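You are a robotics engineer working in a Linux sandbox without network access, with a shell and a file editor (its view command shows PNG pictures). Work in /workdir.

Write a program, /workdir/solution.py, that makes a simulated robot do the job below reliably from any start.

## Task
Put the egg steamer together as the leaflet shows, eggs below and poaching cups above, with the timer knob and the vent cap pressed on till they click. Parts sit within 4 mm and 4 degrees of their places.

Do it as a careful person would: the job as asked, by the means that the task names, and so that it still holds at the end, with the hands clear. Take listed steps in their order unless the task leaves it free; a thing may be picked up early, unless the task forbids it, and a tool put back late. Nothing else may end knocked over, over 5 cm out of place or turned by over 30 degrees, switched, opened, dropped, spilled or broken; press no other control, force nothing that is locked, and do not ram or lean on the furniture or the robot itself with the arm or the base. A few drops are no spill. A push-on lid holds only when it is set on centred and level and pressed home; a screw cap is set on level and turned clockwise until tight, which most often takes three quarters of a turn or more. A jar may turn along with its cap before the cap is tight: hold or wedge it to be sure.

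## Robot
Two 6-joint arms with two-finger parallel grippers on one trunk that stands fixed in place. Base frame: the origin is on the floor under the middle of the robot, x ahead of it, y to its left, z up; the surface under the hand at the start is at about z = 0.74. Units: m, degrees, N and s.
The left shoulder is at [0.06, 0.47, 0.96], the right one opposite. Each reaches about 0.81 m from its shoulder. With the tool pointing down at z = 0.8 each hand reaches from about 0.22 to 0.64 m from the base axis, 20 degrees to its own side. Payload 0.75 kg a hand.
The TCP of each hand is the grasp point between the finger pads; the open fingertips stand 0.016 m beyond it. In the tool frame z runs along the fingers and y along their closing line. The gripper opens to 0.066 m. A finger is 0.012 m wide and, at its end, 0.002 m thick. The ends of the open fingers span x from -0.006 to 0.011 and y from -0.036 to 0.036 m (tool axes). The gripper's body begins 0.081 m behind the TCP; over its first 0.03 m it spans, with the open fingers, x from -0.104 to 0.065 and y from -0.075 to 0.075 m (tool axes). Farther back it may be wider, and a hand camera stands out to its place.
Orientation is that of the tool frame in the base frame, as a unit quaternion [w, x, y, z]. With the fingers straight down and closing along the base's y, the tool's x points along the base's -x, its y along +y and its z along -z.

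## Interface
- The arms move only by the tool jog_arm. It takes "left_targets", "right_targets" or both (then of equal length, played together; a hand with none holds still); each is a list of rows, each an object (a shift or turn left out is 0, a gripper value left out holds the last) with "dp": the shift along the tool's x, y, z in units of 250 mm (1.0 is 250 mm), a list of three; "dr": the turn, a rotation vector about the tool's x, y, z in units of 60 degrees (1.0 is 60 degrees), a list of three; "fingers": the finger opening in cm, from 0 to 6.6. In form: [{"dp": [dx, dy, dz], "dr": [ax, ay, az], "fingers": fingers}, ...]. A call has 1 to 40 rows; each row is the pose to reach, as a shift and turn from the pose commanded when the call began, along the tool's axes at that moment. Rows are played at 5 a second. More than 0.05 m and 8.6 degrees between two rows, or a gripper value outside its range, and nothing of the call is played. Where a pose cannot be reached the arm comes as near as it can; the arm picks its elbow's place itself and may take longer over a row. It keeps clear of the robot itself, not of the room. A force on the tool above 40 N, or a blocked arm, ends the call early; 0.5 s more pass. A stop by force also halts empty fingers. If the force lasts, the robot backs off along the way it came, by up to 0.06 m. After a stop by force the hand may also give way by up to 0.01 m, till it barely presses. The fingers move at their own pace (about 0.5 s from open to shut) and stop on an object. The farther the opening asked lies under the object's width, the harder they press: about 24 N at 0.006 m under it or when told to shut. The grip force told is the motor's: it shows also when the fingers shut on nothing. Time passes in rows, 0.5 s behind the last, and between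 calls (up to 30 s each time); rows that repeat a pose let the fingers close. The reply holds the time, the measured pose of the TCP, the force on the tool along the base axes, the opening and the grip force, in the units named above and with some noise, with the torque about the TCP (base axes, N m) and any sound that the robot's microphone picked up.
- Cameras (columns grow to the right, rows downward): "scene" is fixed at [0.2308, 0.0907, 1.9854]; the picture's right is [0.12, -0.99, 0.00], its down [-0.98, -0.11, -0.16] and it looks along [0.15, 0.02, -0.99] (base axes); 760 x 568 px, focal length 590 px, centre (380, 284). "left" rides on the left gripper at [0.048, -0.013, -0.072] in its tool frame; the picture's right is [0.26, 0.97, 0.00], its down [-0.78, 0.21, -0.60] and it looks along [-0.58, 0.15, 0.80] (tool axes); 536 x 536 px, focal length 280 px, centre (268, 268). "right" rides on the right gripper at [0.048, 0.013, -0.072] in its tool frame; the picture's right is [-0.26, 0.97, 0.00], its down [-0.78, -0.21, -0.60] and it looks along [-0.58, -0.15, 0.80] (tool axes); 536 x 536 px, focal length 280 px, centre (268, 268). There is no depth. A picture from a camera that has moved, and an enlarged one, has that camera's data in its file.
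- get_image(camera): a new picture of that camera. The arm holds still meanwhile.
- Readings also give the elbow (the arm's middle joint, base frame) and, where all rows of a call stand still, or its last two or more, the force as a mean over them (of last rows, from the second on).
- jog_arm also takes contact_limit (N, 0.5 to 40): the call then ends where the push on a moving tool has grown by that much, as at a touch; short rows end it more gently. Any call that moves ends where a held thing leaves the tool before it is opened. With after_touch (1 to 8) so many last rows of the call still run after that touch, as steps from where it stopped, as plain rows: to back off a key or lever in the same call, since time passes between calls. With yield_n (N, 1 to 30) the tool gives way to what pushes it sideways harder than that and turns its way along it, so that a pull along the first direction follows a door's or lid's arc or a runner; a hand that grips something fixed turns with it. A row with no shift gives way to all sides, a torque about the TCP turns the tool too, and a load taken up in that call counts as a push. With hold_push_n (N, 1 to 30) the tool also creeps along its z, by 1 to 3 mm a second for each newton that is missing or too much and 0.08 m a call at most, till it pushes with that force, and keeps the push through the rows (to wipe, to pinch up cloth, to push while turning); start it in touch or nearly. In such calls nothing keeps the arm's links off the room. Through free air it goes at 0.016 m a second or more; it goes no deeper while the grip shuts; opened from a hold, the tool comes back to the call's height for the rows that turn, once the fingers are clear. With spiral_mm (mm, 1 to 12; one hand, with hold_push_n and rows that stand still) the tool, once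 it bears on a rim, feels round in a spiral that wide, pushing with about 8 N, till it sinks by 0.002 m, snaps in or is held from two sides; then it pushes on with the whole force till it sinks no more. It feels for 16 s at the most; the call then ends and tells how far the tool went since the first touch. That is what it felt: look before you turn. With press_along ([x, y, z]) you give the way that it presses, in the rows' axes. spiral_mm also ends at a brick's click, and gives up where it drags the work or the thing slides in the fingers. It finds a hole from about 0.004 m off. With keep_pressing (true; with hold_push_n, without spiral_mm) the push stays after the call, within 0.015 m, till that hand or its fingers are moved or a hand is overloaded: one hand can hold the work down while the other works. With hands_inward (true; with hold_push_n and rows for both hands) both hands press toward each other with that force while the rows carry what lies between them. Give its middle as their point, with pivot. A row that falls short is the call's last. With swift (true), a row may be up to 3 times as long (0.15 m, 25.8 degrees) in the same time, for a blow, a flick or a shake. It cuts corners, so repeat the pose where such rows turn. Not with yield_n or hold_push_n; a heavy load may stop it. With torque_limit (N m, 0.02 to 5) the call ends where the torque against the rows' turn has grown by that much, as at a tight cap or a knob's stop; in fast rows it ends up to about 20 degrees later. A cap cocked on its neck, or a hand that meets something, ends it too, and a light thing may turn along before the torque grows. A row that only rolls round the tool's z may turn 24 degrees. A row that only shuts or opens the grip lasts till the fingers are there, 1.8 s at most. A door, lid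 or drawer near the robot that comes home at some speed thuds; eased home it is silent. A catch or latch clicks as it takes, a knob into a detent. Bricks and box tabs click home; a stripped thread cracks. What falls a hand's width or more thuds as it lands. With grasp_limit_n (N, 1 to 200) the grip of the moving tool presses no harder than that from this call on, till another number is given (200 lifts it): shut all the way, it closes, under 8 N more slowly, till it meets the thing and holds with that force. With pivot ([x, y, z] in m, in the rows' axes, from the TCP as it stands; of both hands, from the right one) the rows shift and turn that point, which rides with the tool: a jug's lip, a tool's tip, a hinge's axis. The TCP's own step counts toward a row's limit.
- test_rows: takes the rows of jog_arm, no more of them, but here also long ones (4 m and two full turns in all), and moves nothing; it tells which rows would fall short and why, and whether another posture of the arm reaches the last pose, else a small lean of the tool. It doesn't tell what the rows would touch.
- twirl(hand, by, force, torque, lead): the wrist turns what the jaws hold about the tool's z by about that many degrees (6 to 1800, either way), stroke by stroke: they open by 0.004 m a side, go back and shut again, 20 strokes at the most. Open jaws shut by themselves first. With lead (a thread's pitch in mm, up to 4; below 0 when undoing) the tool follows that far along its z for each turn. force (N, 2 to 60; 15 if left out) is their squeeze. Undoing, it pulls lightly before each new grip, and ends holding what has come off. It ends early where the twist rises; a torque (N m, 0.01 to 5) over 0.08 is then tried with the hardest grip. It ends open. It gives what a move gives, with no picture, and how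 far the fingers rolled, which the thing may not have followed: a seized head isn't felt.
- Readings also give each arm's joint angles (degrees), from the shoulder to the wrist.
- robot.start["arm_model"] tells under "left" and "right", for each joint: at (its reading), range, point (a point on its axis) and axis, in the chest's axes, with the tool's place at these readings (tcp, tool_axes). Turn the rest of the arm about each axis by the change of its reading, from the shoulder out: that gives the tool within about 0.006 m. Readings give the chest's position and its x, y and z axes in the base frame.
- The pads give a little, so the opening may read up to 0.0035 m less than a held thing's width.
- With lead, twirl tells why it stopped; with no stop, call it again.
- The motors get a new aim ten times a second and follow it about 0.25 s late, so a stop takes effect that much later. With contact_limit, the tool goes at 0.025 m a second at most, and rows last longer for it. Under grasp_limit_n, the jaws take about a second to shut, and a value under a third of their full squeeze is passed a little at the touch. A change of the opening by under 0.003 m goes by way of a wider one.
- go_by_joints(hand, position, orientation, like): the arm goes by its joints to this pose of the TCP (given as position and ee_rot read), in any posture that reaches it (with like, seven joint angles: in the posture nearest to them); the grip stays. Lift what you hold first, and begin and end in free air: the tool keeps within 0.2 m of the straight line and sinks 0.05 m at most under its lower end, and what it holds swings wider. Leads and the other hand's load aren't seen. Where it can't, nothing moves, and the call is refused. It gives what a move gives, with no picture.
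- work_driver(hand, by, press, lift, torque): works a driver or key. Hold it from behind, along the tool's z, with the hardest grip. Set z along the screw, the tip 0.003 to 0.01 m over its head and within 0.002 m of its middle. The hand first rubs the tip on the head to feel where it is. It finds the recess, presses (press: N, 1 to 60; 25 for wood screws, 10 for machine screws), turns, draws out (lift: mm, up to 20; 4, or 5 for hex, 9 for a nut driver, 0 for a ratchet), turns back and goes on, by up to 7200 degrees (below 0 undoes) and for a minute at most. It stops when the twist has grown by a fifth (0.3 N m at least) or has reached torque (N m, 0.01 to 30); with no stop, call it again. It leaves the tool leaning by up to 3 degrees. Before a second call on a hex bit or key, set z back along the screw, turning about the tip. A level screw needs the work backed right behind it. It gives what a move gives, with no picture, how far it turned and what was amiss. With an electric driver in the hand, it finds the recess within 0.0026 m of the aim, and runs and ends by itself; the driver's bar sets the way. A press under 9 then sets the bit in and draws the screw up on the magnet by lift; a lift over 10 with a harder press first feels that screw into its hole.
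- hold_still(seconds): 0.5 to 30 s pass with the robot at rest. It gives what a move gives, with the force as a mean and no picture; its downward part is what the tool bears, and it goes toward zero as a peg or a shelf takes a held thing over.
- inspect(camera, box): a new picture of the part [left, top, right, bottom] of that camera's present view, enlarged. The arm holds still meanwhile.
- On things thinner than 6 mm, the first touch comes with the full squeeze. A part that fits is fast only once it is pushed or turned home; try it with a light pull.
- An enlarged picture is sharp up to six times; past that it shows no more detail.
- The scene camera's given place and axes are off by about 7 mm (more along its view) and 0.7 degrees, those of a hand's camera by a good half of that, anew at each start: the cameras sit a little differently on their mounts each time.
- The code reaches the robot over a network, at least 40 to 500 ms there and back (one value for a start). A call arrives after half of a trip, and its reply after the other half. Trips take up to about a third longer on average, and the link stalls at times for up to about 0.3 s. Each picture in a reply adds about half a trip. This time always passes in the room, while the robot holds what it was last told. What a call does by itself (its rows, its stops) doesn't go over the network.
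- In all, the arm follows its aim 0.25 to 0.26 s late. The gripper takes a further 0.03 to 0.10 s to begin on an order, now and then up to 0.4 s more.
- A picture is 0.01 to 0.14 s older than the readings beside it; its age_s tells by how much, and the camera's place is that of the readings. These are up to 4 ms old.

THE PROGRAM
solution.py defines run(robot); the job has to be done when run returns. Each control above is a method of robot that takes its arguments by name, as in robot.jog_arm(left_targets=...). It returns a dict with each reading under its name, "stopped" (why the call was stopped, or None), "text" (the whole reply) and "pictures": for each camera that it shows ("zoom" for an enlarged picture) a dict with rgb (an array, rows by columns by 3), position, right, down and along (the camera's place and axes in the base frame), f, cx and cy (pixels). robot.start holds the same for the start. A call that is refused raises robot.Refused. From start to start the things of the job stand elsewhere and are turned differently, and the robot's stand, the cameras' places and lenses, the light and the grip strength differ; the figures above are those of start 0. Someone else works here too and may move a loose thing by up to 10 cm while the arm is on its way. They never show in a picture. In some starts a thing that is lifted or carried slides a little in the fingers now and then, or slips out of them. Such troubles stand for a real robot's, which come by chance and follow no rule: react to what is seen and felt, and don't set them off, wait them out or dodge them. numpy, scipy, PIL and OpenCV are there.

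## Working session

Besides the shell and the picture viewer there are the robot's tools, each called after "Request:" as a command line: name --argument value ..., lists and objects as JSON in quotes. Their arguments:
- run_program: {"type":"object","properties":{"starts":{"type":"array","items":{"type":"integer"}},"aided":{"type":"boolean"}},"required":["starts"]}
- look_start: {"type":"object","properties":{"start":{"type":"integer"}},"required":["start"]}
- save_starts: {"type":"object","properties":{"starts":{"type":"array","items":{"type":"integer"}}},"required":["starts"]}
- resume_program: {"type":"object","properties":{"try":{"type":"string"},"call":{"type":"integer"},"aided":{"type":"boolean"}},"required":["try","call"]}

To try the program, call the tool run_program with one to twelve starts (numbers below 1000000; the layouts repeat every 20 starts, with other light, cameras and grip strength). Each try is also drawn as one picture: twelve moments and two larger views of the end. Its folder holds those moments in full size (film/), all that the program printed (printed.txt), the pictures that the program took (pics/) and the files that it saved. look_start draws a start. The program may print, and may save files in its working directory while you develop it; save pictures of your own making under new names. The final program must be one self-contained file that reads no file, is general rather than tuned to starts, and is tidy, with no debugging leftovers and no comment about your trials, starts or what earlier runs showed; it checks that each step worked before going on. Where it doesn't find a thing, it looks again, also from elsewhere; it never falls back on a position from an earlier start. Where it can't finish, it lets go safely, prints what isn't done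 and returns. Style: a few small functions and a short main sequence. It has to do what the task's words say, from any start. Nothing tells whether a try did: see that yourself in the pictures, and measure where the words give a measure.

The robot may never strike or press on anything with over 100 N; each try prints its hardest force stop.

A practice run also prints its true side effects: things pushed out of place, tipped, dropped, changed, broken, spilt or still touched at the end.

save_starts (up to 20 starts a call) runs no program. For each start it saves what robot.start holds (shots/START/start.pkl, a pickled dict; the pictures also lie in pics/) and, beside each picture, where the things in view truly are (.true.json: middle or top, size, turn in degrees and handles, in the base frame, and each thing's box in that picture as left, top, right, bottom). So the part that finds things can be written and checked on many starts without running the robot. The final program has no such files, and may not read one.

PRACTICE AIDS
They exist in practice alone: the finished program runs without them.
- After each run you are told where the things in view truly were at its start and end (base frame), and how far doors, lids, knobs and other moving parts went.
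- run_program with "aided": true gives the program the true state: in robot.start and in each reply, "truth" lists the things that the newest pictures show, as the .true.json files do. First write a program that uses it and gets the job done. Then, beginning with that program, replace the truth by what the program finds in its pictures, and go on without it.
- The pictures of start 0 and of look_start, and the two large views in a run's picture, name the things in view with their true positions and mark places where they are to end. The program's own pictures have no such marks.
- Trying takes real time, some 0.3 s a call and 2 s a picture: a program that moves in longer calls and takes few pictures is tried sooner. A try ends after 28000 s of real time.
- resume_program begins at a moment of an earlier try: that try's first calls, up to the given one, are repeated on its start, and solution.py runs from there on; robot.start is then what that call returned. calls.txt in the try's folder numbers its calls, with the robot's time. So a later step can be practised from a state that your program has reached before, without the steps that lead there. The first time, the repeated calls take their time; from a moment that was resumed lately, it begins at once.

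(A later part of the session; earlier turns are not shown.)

View /workdir/tmp/a.png

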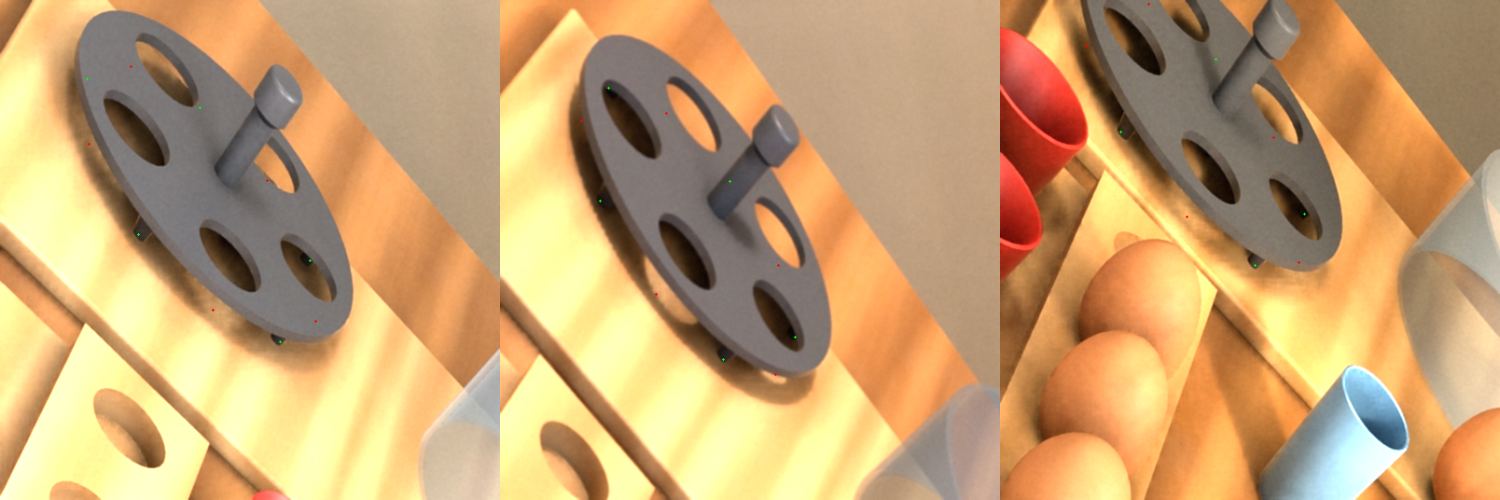

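```bash
cd /workdir && wc -l dev/*.py && cat dev/a_math.py dev/b_shape.py
```

```text
  104 dev/a_math.py
  159 dev/b_shape.py
  110 dev/c_parts.py
  209 dev/d_vision.py
  244 dev/e_arm.py
   81 dev/f_room.py
  129 dev/g_sight.py
  120 dev/h_find.py
   31 dev/x1.py
   31 dev/x2.py
   21 dev/x3.py
   74 dev/x4.py
   22 dev/x5.py
   15 dev/x6.py
   46 dev/x7.py
   56 dev/x_lib.py
 1452 total
"""Assembles the egg steamer in the leaflet's order. Lengths are in mm, angles in degrees."""
import functools
import itertools

import cv2
import numpy as np
from scipy.linalg import block_diag
from scipy.optimize import least_squares
from scipy.spatial import ConvexHull
from scipy.spatial.transform import Rotation

# ---------------------------------------------------------------- poses

UP = np.array([0.0, 0.0, 1.0])
norm = np.linalg.norm


def unit(v):
    return v / np.maximum(norm(v, axis=-1, keepdims=True), 1e-9)


def turn(vector):
    """Pose that turns about a rotation vector."""
    pose = np.eye(4)
    pose[:3, :3] = cv2.Rodrigues(np.radians(np.asarray(vector, float)))[0]
    return pose


def shift(*vector):
    pose = np.eye(4)
    pose[:3, 3] = np.ravel(vector)
    return pose


def rot_y(angle):
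    return turn([0, angle, 0])


def rot_z(angle):
    return turn([0, 0, angle])


def inv(pose):
    back = np.eye(4)
    back[:3, :3] = pose[:3, :3].T
    back[:3, 3] = -pose[:3, 3] @ pose[:3, :3]
    return back


def apply(pose, points):
    return np.asarray(points) @ pose[:3, :3].T + pose[:3, 3]


def from_twist(twist):
    """Pose from a shift (first three) and a rotation vector (last three)."""
    return shift(twist[:3]) @ turn(twist[3:])


def to_twist(pose):
    return np.r_[pose[:3, 3], Rotation.from_matrix(pose[:3, :3]).as_rotvec(degrees=True)]


def between(a, b, share):
    step = to_twist(inv(a) @ b)
    return a @ from_twist(step * share)


def angle_between(a, b):
    return np.degrees(np.arctan2(norm(np.cross(a, b)), np.dot(a, b)))


def swing(a, b):
    """Shortest turn that takes direction a to direction b."""
    return turn(unit(np.cross(a, b) + [1e-8, 0, 0]) * angle_between(a, b))


def heading(v):
    return np.degrees(np.arctan2(v[1], v[0]))


def polar(radius, angle, z=0.0):
    a = np.radians(angle)
    return np.stack(np.broadcast_arrays(radius * np.cos(a), radius * np.sin(a), z), -1)


def tilt(pose):
    return angle_between(pose[:3, 2], UP)


def circle(radius, count, z=0.0):
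    return polar(radius, np.arange(count) * 360 / count, z)


def subdivided(corners, pitch):
    """A polyline with points put in so that no coordinate steps by more than pitch."""
    corners = np.array(corners, float)
    pieces = [np.linspace(a, b, int(np.max(np.abs(b - a) / pitch)) + 2)[1:] for a, b in zip(corners, corners[1:])]
    return np.vstack([corners[:1], *pieces])


def eased(count):
    return (1 - np.cos(np.pi * np.arange(1, count + 1) / count)) / 2


# ---------------------------------------------------------------- shapes

class Lathe:
    """Solid of revolution from a closed (radius, height) outline, kept as a distance table."""
    CELL = 0.2
    PAD = 25.0

    def __init__(self, outline, at=(0, 0)):
        outline = np.array(outline, float)
        self.at = np.array(at, float)
        self.low = np.array([0.0, outline[:, 1].min() - self.PAD])
        self.high = outline.max(0) + self.PAD
        columns, rows = ((self.high - self.low) / self.CELL).astype(int) + 2
        solid = np.zeros((rows, columns), np.uint8)
        cv2.fillPoly(solid, [np.int32((outline - self.low) / self.CELL * 16)], 1, shift=4)
        self.table = self.CELL * (cv2.distanceTransform(1 - solid, cv2.DIST_L2, 0)
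                                  - cv2.distanceTransform(solid, cv2.DIST_L2, 0) + solid)
        pitch = max(7, outline[:, 0].max() / 5)
        corners = cv2.approxPolyDP(np.float32(outline), 0.3, True)[:, 0]
        self.skin = np.vstack([circle(r, int(2 * np.pi * r / pitch) + 1, z) + [*at, 0]
                               for r, z in subdivided([*corners, corners[0]], 1.5 * pitch)[1:]])

    def __call__(self, p):
        r, z = np.hypot(p[..., 0] - self.at[0], p[..., 1] - self.at[1]), p[..., 2]
        near_r, near_z = np.minimum(r, self.high[0]), np.clip(z, self.low[1], self.high[1])
        row = ((near_z - self.low[1]) / self.CELL + 0.5).astype(int)
        column = (near_r / self.CELL + 0.5).astype(int)
        return self.table[row, column] + np.hypot(r - near_r, z - near_z)


class Block:
    """Convex solid through rectangular sections (z, x0, x1, y0, y1)."""

    def __init__(self, sections, pitch=50):
        corners = [(x, y, z) for z, x0, x1, y0, y1 in sections for x in (x0, x1) for y in (y0, y1)]
        self.planes = np.unique(ConvexHull(corners).equations.round(4), axis=0)
        self.skin = np.vstack([subdivided([(x0, y0, z), (x1, y0, z), (x1, y1, z), (x0, y1, z), (x0, y0, z)], pitch)[1:]
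                               for z, x0, x1, y0, y1 in subdivided(sections, pitch)])

    def __call__(self, p):
        return (p @ self.planes[:, :3].T + self.planes[:, 3]).max(-1)


def box(xs, ys, zs, pitch=50):
    return Block([(z, *xs, *ys) for z in zs], pitch)


def rod(radius, bottom, top, at=(0, 0)):
    return Lathe([(0, bottom), (radius, bottom), (radius, top), (0, top)], at)


# An edge maps the eye's place to rows of: point, tangent, outward direction, colour cue.
# The cue weighs the step in log RGB from the outer to the inner side; it has to come out positive.

ANY = (0, 0, 0)
LIGHTER = (6, 6, 6)
REDDER = (5, -5, 0)
BLUER = (-8, 0, 8)
GREYER = (-16, 0, 16)


def edge_rows(points, tangents, outward, cue):
    return np.hstack(np.broadcast_arrays(points, tangents, outward, np.array(cue, float)))


def rim(radius, z, cue, out=(1, 0), at=(0, 0)):
    """A level circle; out is its outward direction as (radial, vertical)."""
    angles = np.linspace(0, 360, int(14 * np.sqrt(round(radius))), endpoint=False)
    rows = edge_rows(polar(radius, angles, z) + [at[0], at[1], 0], polar(1, angles + 90),
                     polar(out[0], angles, out[1]), cue)
    return lambda eye: rows


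def hole(radius, z, cue, at=(0, 0)):
    return rim(radius, z, cue, (-1, 0), at)


def line(a, b, cue=ANY, out=UP):
    a, b = np.array(a, float), np.array(b, float)
    count = int(3 * np.sqrt(round(norm(b - a)))) + 1
    rows = edge_rows(a + (np.arange(count)[:, None] + 0.5) / count * (b - a), unit(b - a), out, cue)
    return lambda eye: rows


def flanks(radius, bottom, top, cue, at=(0, 0)):
    """The two contour lines of an upright cylinder."""
    centre = np.array([at[0], at[1], 0.0])

    def edge(eye):
        eye = eye - centre
        if norm(eye[:2]) < 1.02 * radius:
            return np.empty((0, 12))
        angles = heading(eye) + np.degrees(np.arccos(radius / norm(eye[:2]))) * np.array([1, -1])
        return np.vstack([line(centre + polar(radius, a, bottom), centre + polar(radius, a, top),
                               cue, polar(1, a))(eye) for a in angles])
    return edge


def contour(profile, cue, count=120):
    """The outline of a convex solid of revolution."""
    profile = np.array(profile, float)
    cloud = polar(profile[:, :1], np.arange(0, 360, 4), profile[:, 1:]).reshape(-1, 3)
    middle = cloud.mean(0)

    def edge(eye):
        rays = (cloud - eye) @ swing(UP, middle - eye)[:3, :3]
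        flat = np.float32(1000 * rays[:, :2] / np.maximum(rays[:, 2:], 1))
        order = cv2.convexHull(flat, returnPoints=False).ravel()
        order = np.r_[order, order[0]]
        run = np.r_[0, np.cumsum(norm(np.diff(flat[order], axis=0), axis=1))]

        def along(offset):
            stations = (np.arange(count) + offset) % count / count * run[-1]
            return np.stack([np.interp(stations, run, c) for c in cloud[order].T], -1)
        points = along(0)
        return edge_rows(points, unit(unit(along(0.7) - eye) - unit(along(-0.7) - eye)),
                         unit(points - middle), cue)
    return edge


class Shape:
    """Solids less cuts, with the bold edges that find it in a picture and the details that pin it down."""

    def __init__(self, solids, edges=(), details=(), cuts=(), clear=False):
        self.solids, self.edges, self.details, self.cuts, self.clear = solids, edges, details, cuts, clear
        self.skin = np.vstack([solid.skin for solid in solids])
        self.centre = (self.skin.min(0) + self.skin.max(0)) / 2
        self.radius = norm(self.skin - self.centre, axis=1).max()

    def distance(self, points):
        gap = self.solids[0](points)
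        for solid in self.solids[1:]:
            gap = np.minimum(gap, solid(points))
        for cut in self.cuts:
            gap = np.maximum(gap, -cut(points))
        return gap

    def outline(self, eye, rough):
        return np.vstack([edge(eye) for edge in (self.edges if rough else [*self.edges, *self.details])])

    def hides(self, points, eye, margin=-0.3):
        """Which of the points this solid hides from the eye."""
        rays, towards = unit(eye - points), self.centre - points
        nearest = (rays * towards).sum(1)
        half = np.sqrt(np.maximum((self.radius + 3) ** 2 - (towards ** 2).sum(1) + nearest ** 2, 0))
        run, end = np.maximum(nearest - half, 0.8), np.minimum(nearest + half, norm(eye - points, axis=1) - 15)
        hidden = np.zeros(len(points), bool)
        active = np.flatnonzero((run < end) & (not self.clear))
        for step in range(50):
            if not len(active):
                break
            gap = self.distance(points[active] + rays[active] * run[active, None])
            gap -= np.minimum(margin, 0.2 * run[active] - 0.3 - max(margin, 0))
            hidden[active] = gap < 0
            run[active] += np.maximum(gap, 0.6 + 0.02 * step)
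            active = active[(gap >= 0) & (run[active] < end[active])]
        return hidden
```

```bash
cd /workdir && cat dev/c_parts.py dev/d_vision.py
```

```text
# ---------------------------------------------------------------- the kit and the hand

TABLE = 740.0
BOARD = 10.0
WELL, SPINDLE = (128, 34), (128, -30)
RACK_HOLES = polar(49.3, 18 + 72 * np.arange(5))[:, :2]
TIER_POCKETS = polar(50, 90 * np.arange(4))[:, :2]
HOLDER_HOLES = [(0, 66 * k) for k in range(-2, 3)]
EGG_SINK = 9.5
ARC = np.linspace(0, np.pi, 41)
EGG_PROFILE = np.c_[21.2 * np.sin(ARC) * (1 + 0.088 * np.cos(ARC)), 28.5 * (1 - np.cos(ARC))]


def frame_lines(xs, ys, z, cue):
    return ([line((x, ys[0], z), (x, ys[1], z), cue, (s, 0, 0)) for x, s in zip(xs, (-1, 1))]
            + [line((xs[0], y, z), (xs[1], y, z), cue, (0, s, 0)) for y, s in zip(ys, (-1, 1))])


def base_shape():
    bowl = Lathe([(0, 3), (91, 3), (91, 65), (86.3, 65), (86.3, 58), (77.7, 58), (77.7, 40.5), (0, 40.5)])
    edges = [rim(91, 65, LIGHTER), hole(86.3, 65, LIGHTER), hole(77.7, 58, ANY), rim(77.7, 40.5, ANY),
             rim(91, 3, ANY), flanks(91, 3, 65, ANY)]
    details = frame_lines((68, 162), (-62, 62), 34, LIGHTER)[1:] + frame_lines((68, 162), (-62, 62), 3, ANY)[1:]
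    return Shape([bowl, box((80, 162), (-62, 62), (3, 34)), rod(2.7, 30, 44.2, SPINDLE)], edges,
                 details + [hole(19.15, 34, LIGHTER, WELL)], [rod(19.15, 22, 40, WELL)])


def handle_edges(foot, head, top):
    return [flanks(5.8, foot, head, ANY), contour([(8.6, head), (8.6, top - 1.2), (7.4, top)], ANY, 60)]


def rack_shape():
    body = Lathe([(0, 13), (74.9, 13), (74.9, 17), (5.8, 17), (5.8, 49.4), (8.6, 49.4), (8.6, 62), (0, 62)])
    details = handle_edges(17, 49.4, 62) + [hole(16.6, z, ANY, at) for at in RACK_HOLES for z in (13, 17)]
    return Shape([body, *[rod(3, 0, 14, at[:2]) for at in polar(64, 54 + 72 * np.arange(5))]],
                 [contour([(74.9, 13), (74.9, 17)], ANY, 160)], details, [rod(16.6, -5, 25, at) for at in RACK_HOLES])


def tier_shape():
    body = Lathe([(0, 0), (80.7, 0), (80.7, 7), (91, 7), (91, 18), (86.2, 18), (86.2, 11), (78.5, 11),
                  (78.5, 17), (5.8, 17), (5.8, 42), (8.6, 42), (8.6, 56), (0, 56)])
    edges = [rim(91, 18, LIGHTER), hole(86.2, 18, LIGHTER), rim(78.5, 17, LIGHTER), rim(91, 7, ANY)]
    details = handle_edges(17, 42, 56) + [hole(21.3, 17, LIGHTER, at) for at in TIER_POCKETS]
    return Shape([body], edges, details, [rod(21.3, 7, 25, at) for at in TIER_POCKETS])


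def ring_shape():
    edges = [rim(r, z, GREYER, (0, out)) for r in (82, 85) for z, out in ((0, -1), (60, 1))]
    return Shape([Lathe([(82, 0), (85, 0), (85, 60), (82, 60)])], edges + [flanks(85, 0, 60, GREYER)], clear=True)


def lid_shape():
    def dome(radius, top):
        return [(radius, 0), *np.c_[radius * np.cos(ARC[:19]), 30.3 + (top - 30.3) * np.sin(ARC[:19])]]
    body = Lathe(dome(85, 68) + [(15.7, 67), (15.7, 85), (6.2, 85), (6.2, 93), (0, 93), (0, 64)] + dome(82, 64)[::-1])
    edges = [contour(dome(85, 68), GREYER, 200), rim(81.6, 0, GREYER, (0, -1)),
             contour([(15.7, 66.8), (15.7, 85)], ANY), contour([(6.2, 85), (6.2, 92), (5.2, 93)], ANY, 40)]
    return Shape([body], edges, clear=True)


def vessel_shape(foot, lip, height, cue):
    body = Lathe([(0, 0), (foot, 0), (lip, height), (lip - 1.5, height), (foot - 1.5, 2), (0, 2)])
    profile = [(foot - 1.4, 0), (foot + 0.1, 1.6), (lip, height - 0.7), (lip - 0.5, height)]
    return Shape([body], [contour(profile, cue, 130), hole(lip - 1.5, height - 0.2, LIGHTER)])


def button_shape(radius, height, cue):
    profile = [(radius, 0), (radius, height - 1.2), (radius - 1.2, height)]
    return Shape([Lathe([(0, 0), *profile, (0, height)])], [contour(profile, cue)], [rim(radius - 0.4, height - 0.4, ANY)])


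def tray_shape():
    edges = frame_lines((-31, 31), (-165, 165), 22, ANY) + frame_lines((-100, 31), (-272.5, 165.5), BOARD, ANY)
    return Shape([box((-31, 31), (-165, 165), (-22, 22)), box((-100, 31), (-272.5, 165.5), (-22, BOARD))],
                 edges + [hole(16.6, 22, LIGHTER, at) for at in HOLDER_HOLES],
                 cuts=[rod(16.6, BOARD, 30, at) for at in HOLDER_HOLES])


SHAPES = {
    "base": base_shape(), "rack": rack_shape(), "tier": tier_shape(), "ring": ring_shape(), "lid": lid_shape(),
    "beaker": vessel_shape(17.8, 20, 60, BLUER), "cup": vessel_shape(19.4, 23.9, 30, REDDER),
    "knob": button_shape(17.2, 20, ANY), "cap": button_shape(14, 16, REDDER),
    "egg": Shape([Lathe(EGG_PROFILE)], [contour(EGG_PROFILE, ANY)]), "tray": tray_shape(),
    "board": Shape([box((-194, 194), (-99, 99), (-22, BOARD))], frame_lines((-194, 194), (-99, 99), BOARD, LIGHTER)),
    "leaflet": Shape([Block([(0, 0, 300, -700, 700), (400, 100, 300, -700, 700)], 700)], clear=True),
}
MIDDLE = {"base": 50, "rack": 20, "tier": 17, "ring": 30, "lid": 45, "beaker": 30, "cup": 15, "knob": 10,
          "cap": 8, "egg": 28, "tray": 15, "board": 10, "leaflet": 0}
SYMMETRY = {"base": 360, "rack": 72, "tier": 90, "tray": 360, "board": 180}  # all others are round

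FINGER_TIP = 15.5
FINGER_SLANT = 0.085
FINGER_SECTIONS = ((FINGER_TIP, -2.3, 8.2, 2), (-40, -22.5, 20, 24), (-54, -28, 28, 26.5), (-73, -21, 21, 26.5))
HAND_BOXES = (((-26, 26), (-78, 78), (-105, -71)), ((26, 67), (-26, 26), (-93, -68)),
              ((-114, -60), (-24, 24), (-140, -88)), ((-60, 22), (-20, 20), (-140, -100)),
              ((-44, 44), (-37, 37), (-215, -138)))
LINK_SHAPE = Shape([box((-32, 32), (-38, 38), (-30, 330), 40)])


@functools.cache
def fingers_shape(opening):
    return Shape([Block([(z, x0, x1, side * (opening / 2 + FINGER_SLANT * (FINGER_TIP - z)), side * (opening / 2 + back))
                         for z, x0, x1, back in FINGER_SECTIONS], 7) for side in (-1, 1)])


@functools.cache
def hand_shape(opening):
    return Shape(fingers_shape(opening).solids + [box(*spans, 15) for spans in HAND_BOXES])


# ---------------------------------------------------------------- fitting shapes to pictures

class View:
    """A picture with its camera. blockers are (shape, pose) pairs that may stand in the way."""

    def __init__(self, picture):
        left, _, right = np.linalg.svd(np.c_[picture["right"], picture["down"], picture["along"]])
        self.told = shift(1000 * np.array(picture["position"]))
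        self.told[:3, :3] = left @ right
        self.pose = self.told
        self.focal = picture["f"]
        self.centre = np.array([picture["cx"], picture["cy"]]) - 0.5
        self.rgb = cv2.GaussianBlur(np.float32(picture["rgb"]), (0, 0), 0.8) + 8
        self.size = np.array(self.rgb.shape[1::-1])
        self.blockers = []
        self.slack = np.eye(3) * 1e-4  # covariance of the camera's place

    def project(self, points):
        local = apply(inv(self.pose), points)
        return self.centre + self.focal * local[..., :2] / np.maximum(local[..., 2:], 1)

    def ray(self, pixel):
        return self.pose[:3, :3] @ np.r_[(pixel - self.centre) / self.focal, 1]

    def on_level(self, pixel, z):
        ray = self.ray(pixel)
        return self.pose[:3, 3] + ray * (z - self.pose[2, 3]) / ray[2]

    def scale(self, point):
        """Pixels per mm at a point."""
        return self.focal / max(apply(inv(self.pose), point)[2], 20)

    def holds(self, pixels, border=3):
        return ((pixels > border) & (pixels < self.size - 1 - border)).all(-1)

    def colours(self, pixels):
        pixels = np.float32(pixels)
        return cv2.remap(self.rgb, pixels[..., 0], pixels[..., 1], cv2.INTER_LINEAR,
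                         borderMode=cv2.BORDER_REPLICATE)

    def visible(self, shape, pose, others=(), rough=False):
        """The edge rows of a shape that neither it nor the blockers nor these other things hide."""
        eye = apply(inv(pose), self.pose[:3, 3])
        rows = shape.outline(eye, rough)
        rows = rows[self.holds(self.project(apply(pose, rows[:, :3])))]
        rows = rows[~shape.hides(rows[:, :3], eye)]
        for other, place in self.blockers + [(thing.shape, thing.pose) for thing in others]:
            into = inv(place) @ pose
            start, end = apply(into, [shape.centre, eye]) - other.centre
            share = np.clip(start @ (start - end) / norm(start - end) ** 2, 0, 1)
            if not other.clear and norm(start + share * (end - start)) < shape.radius + other.radius:
                rows = rows[~other.hides(apply(into, rows[:, :3]), apply(into, eye), 1.0)]
        return rows

    def normals(self, rows, pose):
        """Pixels and outward picture normals of edge rows."""
        points = apply(pose, rows[:, :3])
        pixels = self.project(points)
        tangents = unit(self.project(points + 0.05 * rows[:, 3:6] @ pose[:3, :3].T) - pixels)
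        outward = self.project(points + 0.05 * rows[:, 6:9] @ pose[:3, :3].T) - pixels
        normals = tangents[:, ::-1] * [1, -1]
        return pixels, normals * np.where((normals * outward).sum(1) < 0, -1, 1)[:, None]

    def match(self, rows, pose, reach):
        """For each edge row: its normal, the offset of the likeliest edge, and that edge's weight."""
        pixels, normals = self.normals(rows, pose)
        stride = max(reach / 10, 1)
        steps = stride * np.arange(-min(reach, 10) - 3, min(reach, 10) + 4)
        probes = pixels[:, None] + normals[:, None] * steps[:, None]
        aside = normals[:, None, ::-1] * [1, -1]
        profile = sum(self.colours(probes + k * aside) for k in (-1.7, 0, 1.7)) / 3
        root, log = 10 * np.sqrt(profile), np.log(profile)
        slope = norm(root[:, 3:-1] - root[:, 1:-3], axis=2) / np.sqrt(stride)
        strength = edge_strength(slope, log[:, :-4] - log[:, 4:], rows[:, None, 9:12])
        before, here, after = slope[:, :-2], slope[:, 1:-1], slope[:, 2:]
        strength = np.where((here > before) & (here >= after), strength[:, 1:-1], 0)
        offsets = steps[3:-3] + 0.5 * stride * (before - after) / np.minimum(before - 2 * here + after, -1e-6)
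        best = np.arange(len(rows)), (strength * np.exp(-(steps[3:-3] / reach) ** 2)).argmax(1)
        return normals, np.clip(offsets[best], -reach - 1, reach + 1), strength[best]

    def jacobian(self, points, normals, pivot):
        """Motion along the normals for a shift and a turn (about pivot) of the points."""
        local = apply(inv(self.pose), points)
        pull = np.c_[normals, -(normals * local[:, :2]).sum(1) / local[:, 2]] * self.focal / local[:, 2:]
        pull = pull @ self.pose[:3, :3].T
        return np.c_[pull, np.radians(np.cross(points - pivot, pull))]


def edge_strength(slope, step, cue):
    agrees = np.where(np.any(cue, axis=-1), np.clip((step * cue).sum(-1), 0, 1), 1)
    return agrees * slope ** 2 / (slope ** 2 + 16)


def moved(pose, twist, pivot):
    return shift(pivot + twist[:3]) @ turn(twist[3:]) @ shift(-pivot) @ pose


class Fit:
    """Fits a part's edges to views. spread is the prior's sigma: shift along and turn about x, y, z."""

    def __init__(self, kind, pose, views, spread, others=()):
        self.kind, self.shape, self.views, self.others = kind, SHAPES[kind], views, others
        self.pose = self.prior = pose
        self.spread = np.array(spread, float)
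        self.rough = False
        self.drifts = np.zeros((len(views), 3))
        self.scores = np.zeros(len(views))
        self.counts = np.zeros(len(views))
        self.drift_weights = np.zeros((len(views), 3, 3))

    @property
    def middle(self):
        return apply(self.pose, [0, 0, MIDDLE[self.kind]])

    @property
    def score(self):
        return np.average(self.scores, weights=self.counts + 1e-6)

    def departure(self):
        before = apply(self.prior, [0, 0, MIDDLE[self.kind]])
        return np.r_[self.middle - before, to_twist(self.pose @ inv(self.prior))[3:]]

    def step(self, outlines, reach):
        """One Gauss-Newton step for the pose and for each view's drift."""
        sights = [0.004 * (self.middle - view.pose[:3, 3]) * (len(self.views) > 1) for view in self.views]
        normal = block_diag(np.diag(1 / self.spread ** 2),
                            *[np.linalg.inv(view.slack + np.outer(s, s)) for view, s in zip(self.views, sights)])
        pull = -normal @ np.r_[self.departure(), self.drifts.ravel()]
        normal[6:, 6:] *= (reach / 2) ** 3
        for i, (view, rows) in enumerate(zip(self.views, outlines)):
            slots = np.r_[0:6, 6 + 3 * i:9 + 3 * i]
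            self.counts[i], self.scores[i] = len(rows), 0
            if len(rows) >= 8:
                pose = shift(self.drifts[i]) @ self.pose
                normals, offsets, strength = view.match(rows, pose, reach)
                noise = np.hypot(0.5, 0.1 * view.scale(self.middle))
                self.scores[i] = np.sum(strength * np.exp(-0.5 * (offsets / max(noise, 0.2 * reach)) ** 2)) / (len(rows) + 10)
                weights = strength / (1 + (offsets / max(0.7 * reach - 0.6, 1.5 * noise)) ** 2) ** 2 / noise ** 2
                rates = view.jacobian(apply(pose, rows[:, :3]), normals, self.middle)
                rates = np.c_[rates, rates[:, :3]]
                normal[np.ix_(slots, slots)] += rates.T @ (rates * weights[:, None])
                pull[slots] += rates.T @ (weights * offsets)
            self.drift_weights[i] = normal[np.ix_(slots[6:], slots[6:])]
        normal[:6, :6] += 0.004 * np.eye(6)
        if self.rough or self.kind not in SYMMETRY:
            normal[3:6, 3:6] += 1e4 * np.outer(self.pose[:3, 2], self.pose[:3, 2])
        change = np.linalg.solve(normal, pull)
        self.pose = moved(self.pose, change[:6], self.middle)
        self.drifts += change[6:].reshape(-1, 3)

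    def refine(self, *reaches):
        for reach in reaches:
            outlines = [view.visible(self.shape, self.pose, self.others, self.rough) for view in self.views]
            self.step(outlines, reach)
            self.step(outlines, reach)
        return self

    def branch(self, pose, rough=None):
        other = Fit(self.kind, self.prior, self.views, self.spread, self.others)
        other.pose, other.drifts = pose, self.drifts.copy()
        other.rough = self.rough if rough is None else rough
        return other

    def slides(self, radius, count):
        """The likeliest shifts across the first view, within radius: (score, pose) pairs."""
        view = self.views[0]
        rows = view.visible(self.shape, self.pose, self.others, self.rough)
        if len(rows) < 8:
            return [(0, self.pose)]
        rows = rows[::len(rows) // 110 + 1]
        pixels, normals = view.normals(rows, self.pose)
        pitch = max(1.5, radius * view.scale(self.middle) / 16)
        axis = pitch * np.arange(-16, 17)
        axis = axis[np.abs(axis) < radius * view.scale(self.middle) + pitch]
        grid = np.stack(np.meshgrid(axis, axis), -1).reshape(-1, 1, 2)
        inner, outer = (view.colours(pixels + grid + s * (0.5 * pitch + 0.7) * normals) for s in (-1, 1))
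        slope = 10 * norm(np.sqrt(inner) - np.sqrt(outer), axis=2)
        votes = edge_strength(slope, np.log(inner / outer), rows[:, 9:12]).mean(1).reshape(len(axis), -1)
        votes = np.where(votes >= cv2.dilate(votes, np.ones((3, 3))), votes, 0).ravel()
        centre, found = view.project(self.middle), []
        for best in np.argsort(-votes)[:count]:
            offset = (view.ray(centre + grid[best, 0]) - view.ray(centre)) * view.focal / view.scale(self.middle)
            ray, weights = unit(view.ray(centre + grid[best, 0])), 1 / self.spread[:3] ** 2
            offset -= ray * ((weights * ray) @ offset) / ((weights * ray) @ ray)
            found.append((votes[best], shift(offset) @ self.pose))
        return found

    def search(self, radius, count=3):
        """The best fit within radius of the present pose."""
        reach = int(np.clip(0.3 * radius * self.views[0].scale(self.middle), 4, 12))
        poses = [self.pose] + [pose for _, pose in self.slides(radius, count)]
        return best_of([self.branch(pose).refine(reach, reach // 2 + 1, 2) for pose in poses]).refine(3, 2)

    def shake(self, *jolts):
        """Leaves a false optimum, if this is one, by trying these turns about the part's own axes."""
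        best, pivot = self, UP * MIDDLE[self.kind]
        for _ in range(3):
            tried = best_of([best.branch(best.pose @ moved(np.eye(4), np.r_[0, 0, 0, jolt] * sign, pivot)).refine(12, 6, 4, 2)
                             for jolt in jolts for sign in (-1, 1)])
            if tried.score < best.score + 0.01:
                break
            best = tried
        return best


def best_of(fits):
    return max(fits, key=lambda fit: fit.score)
```

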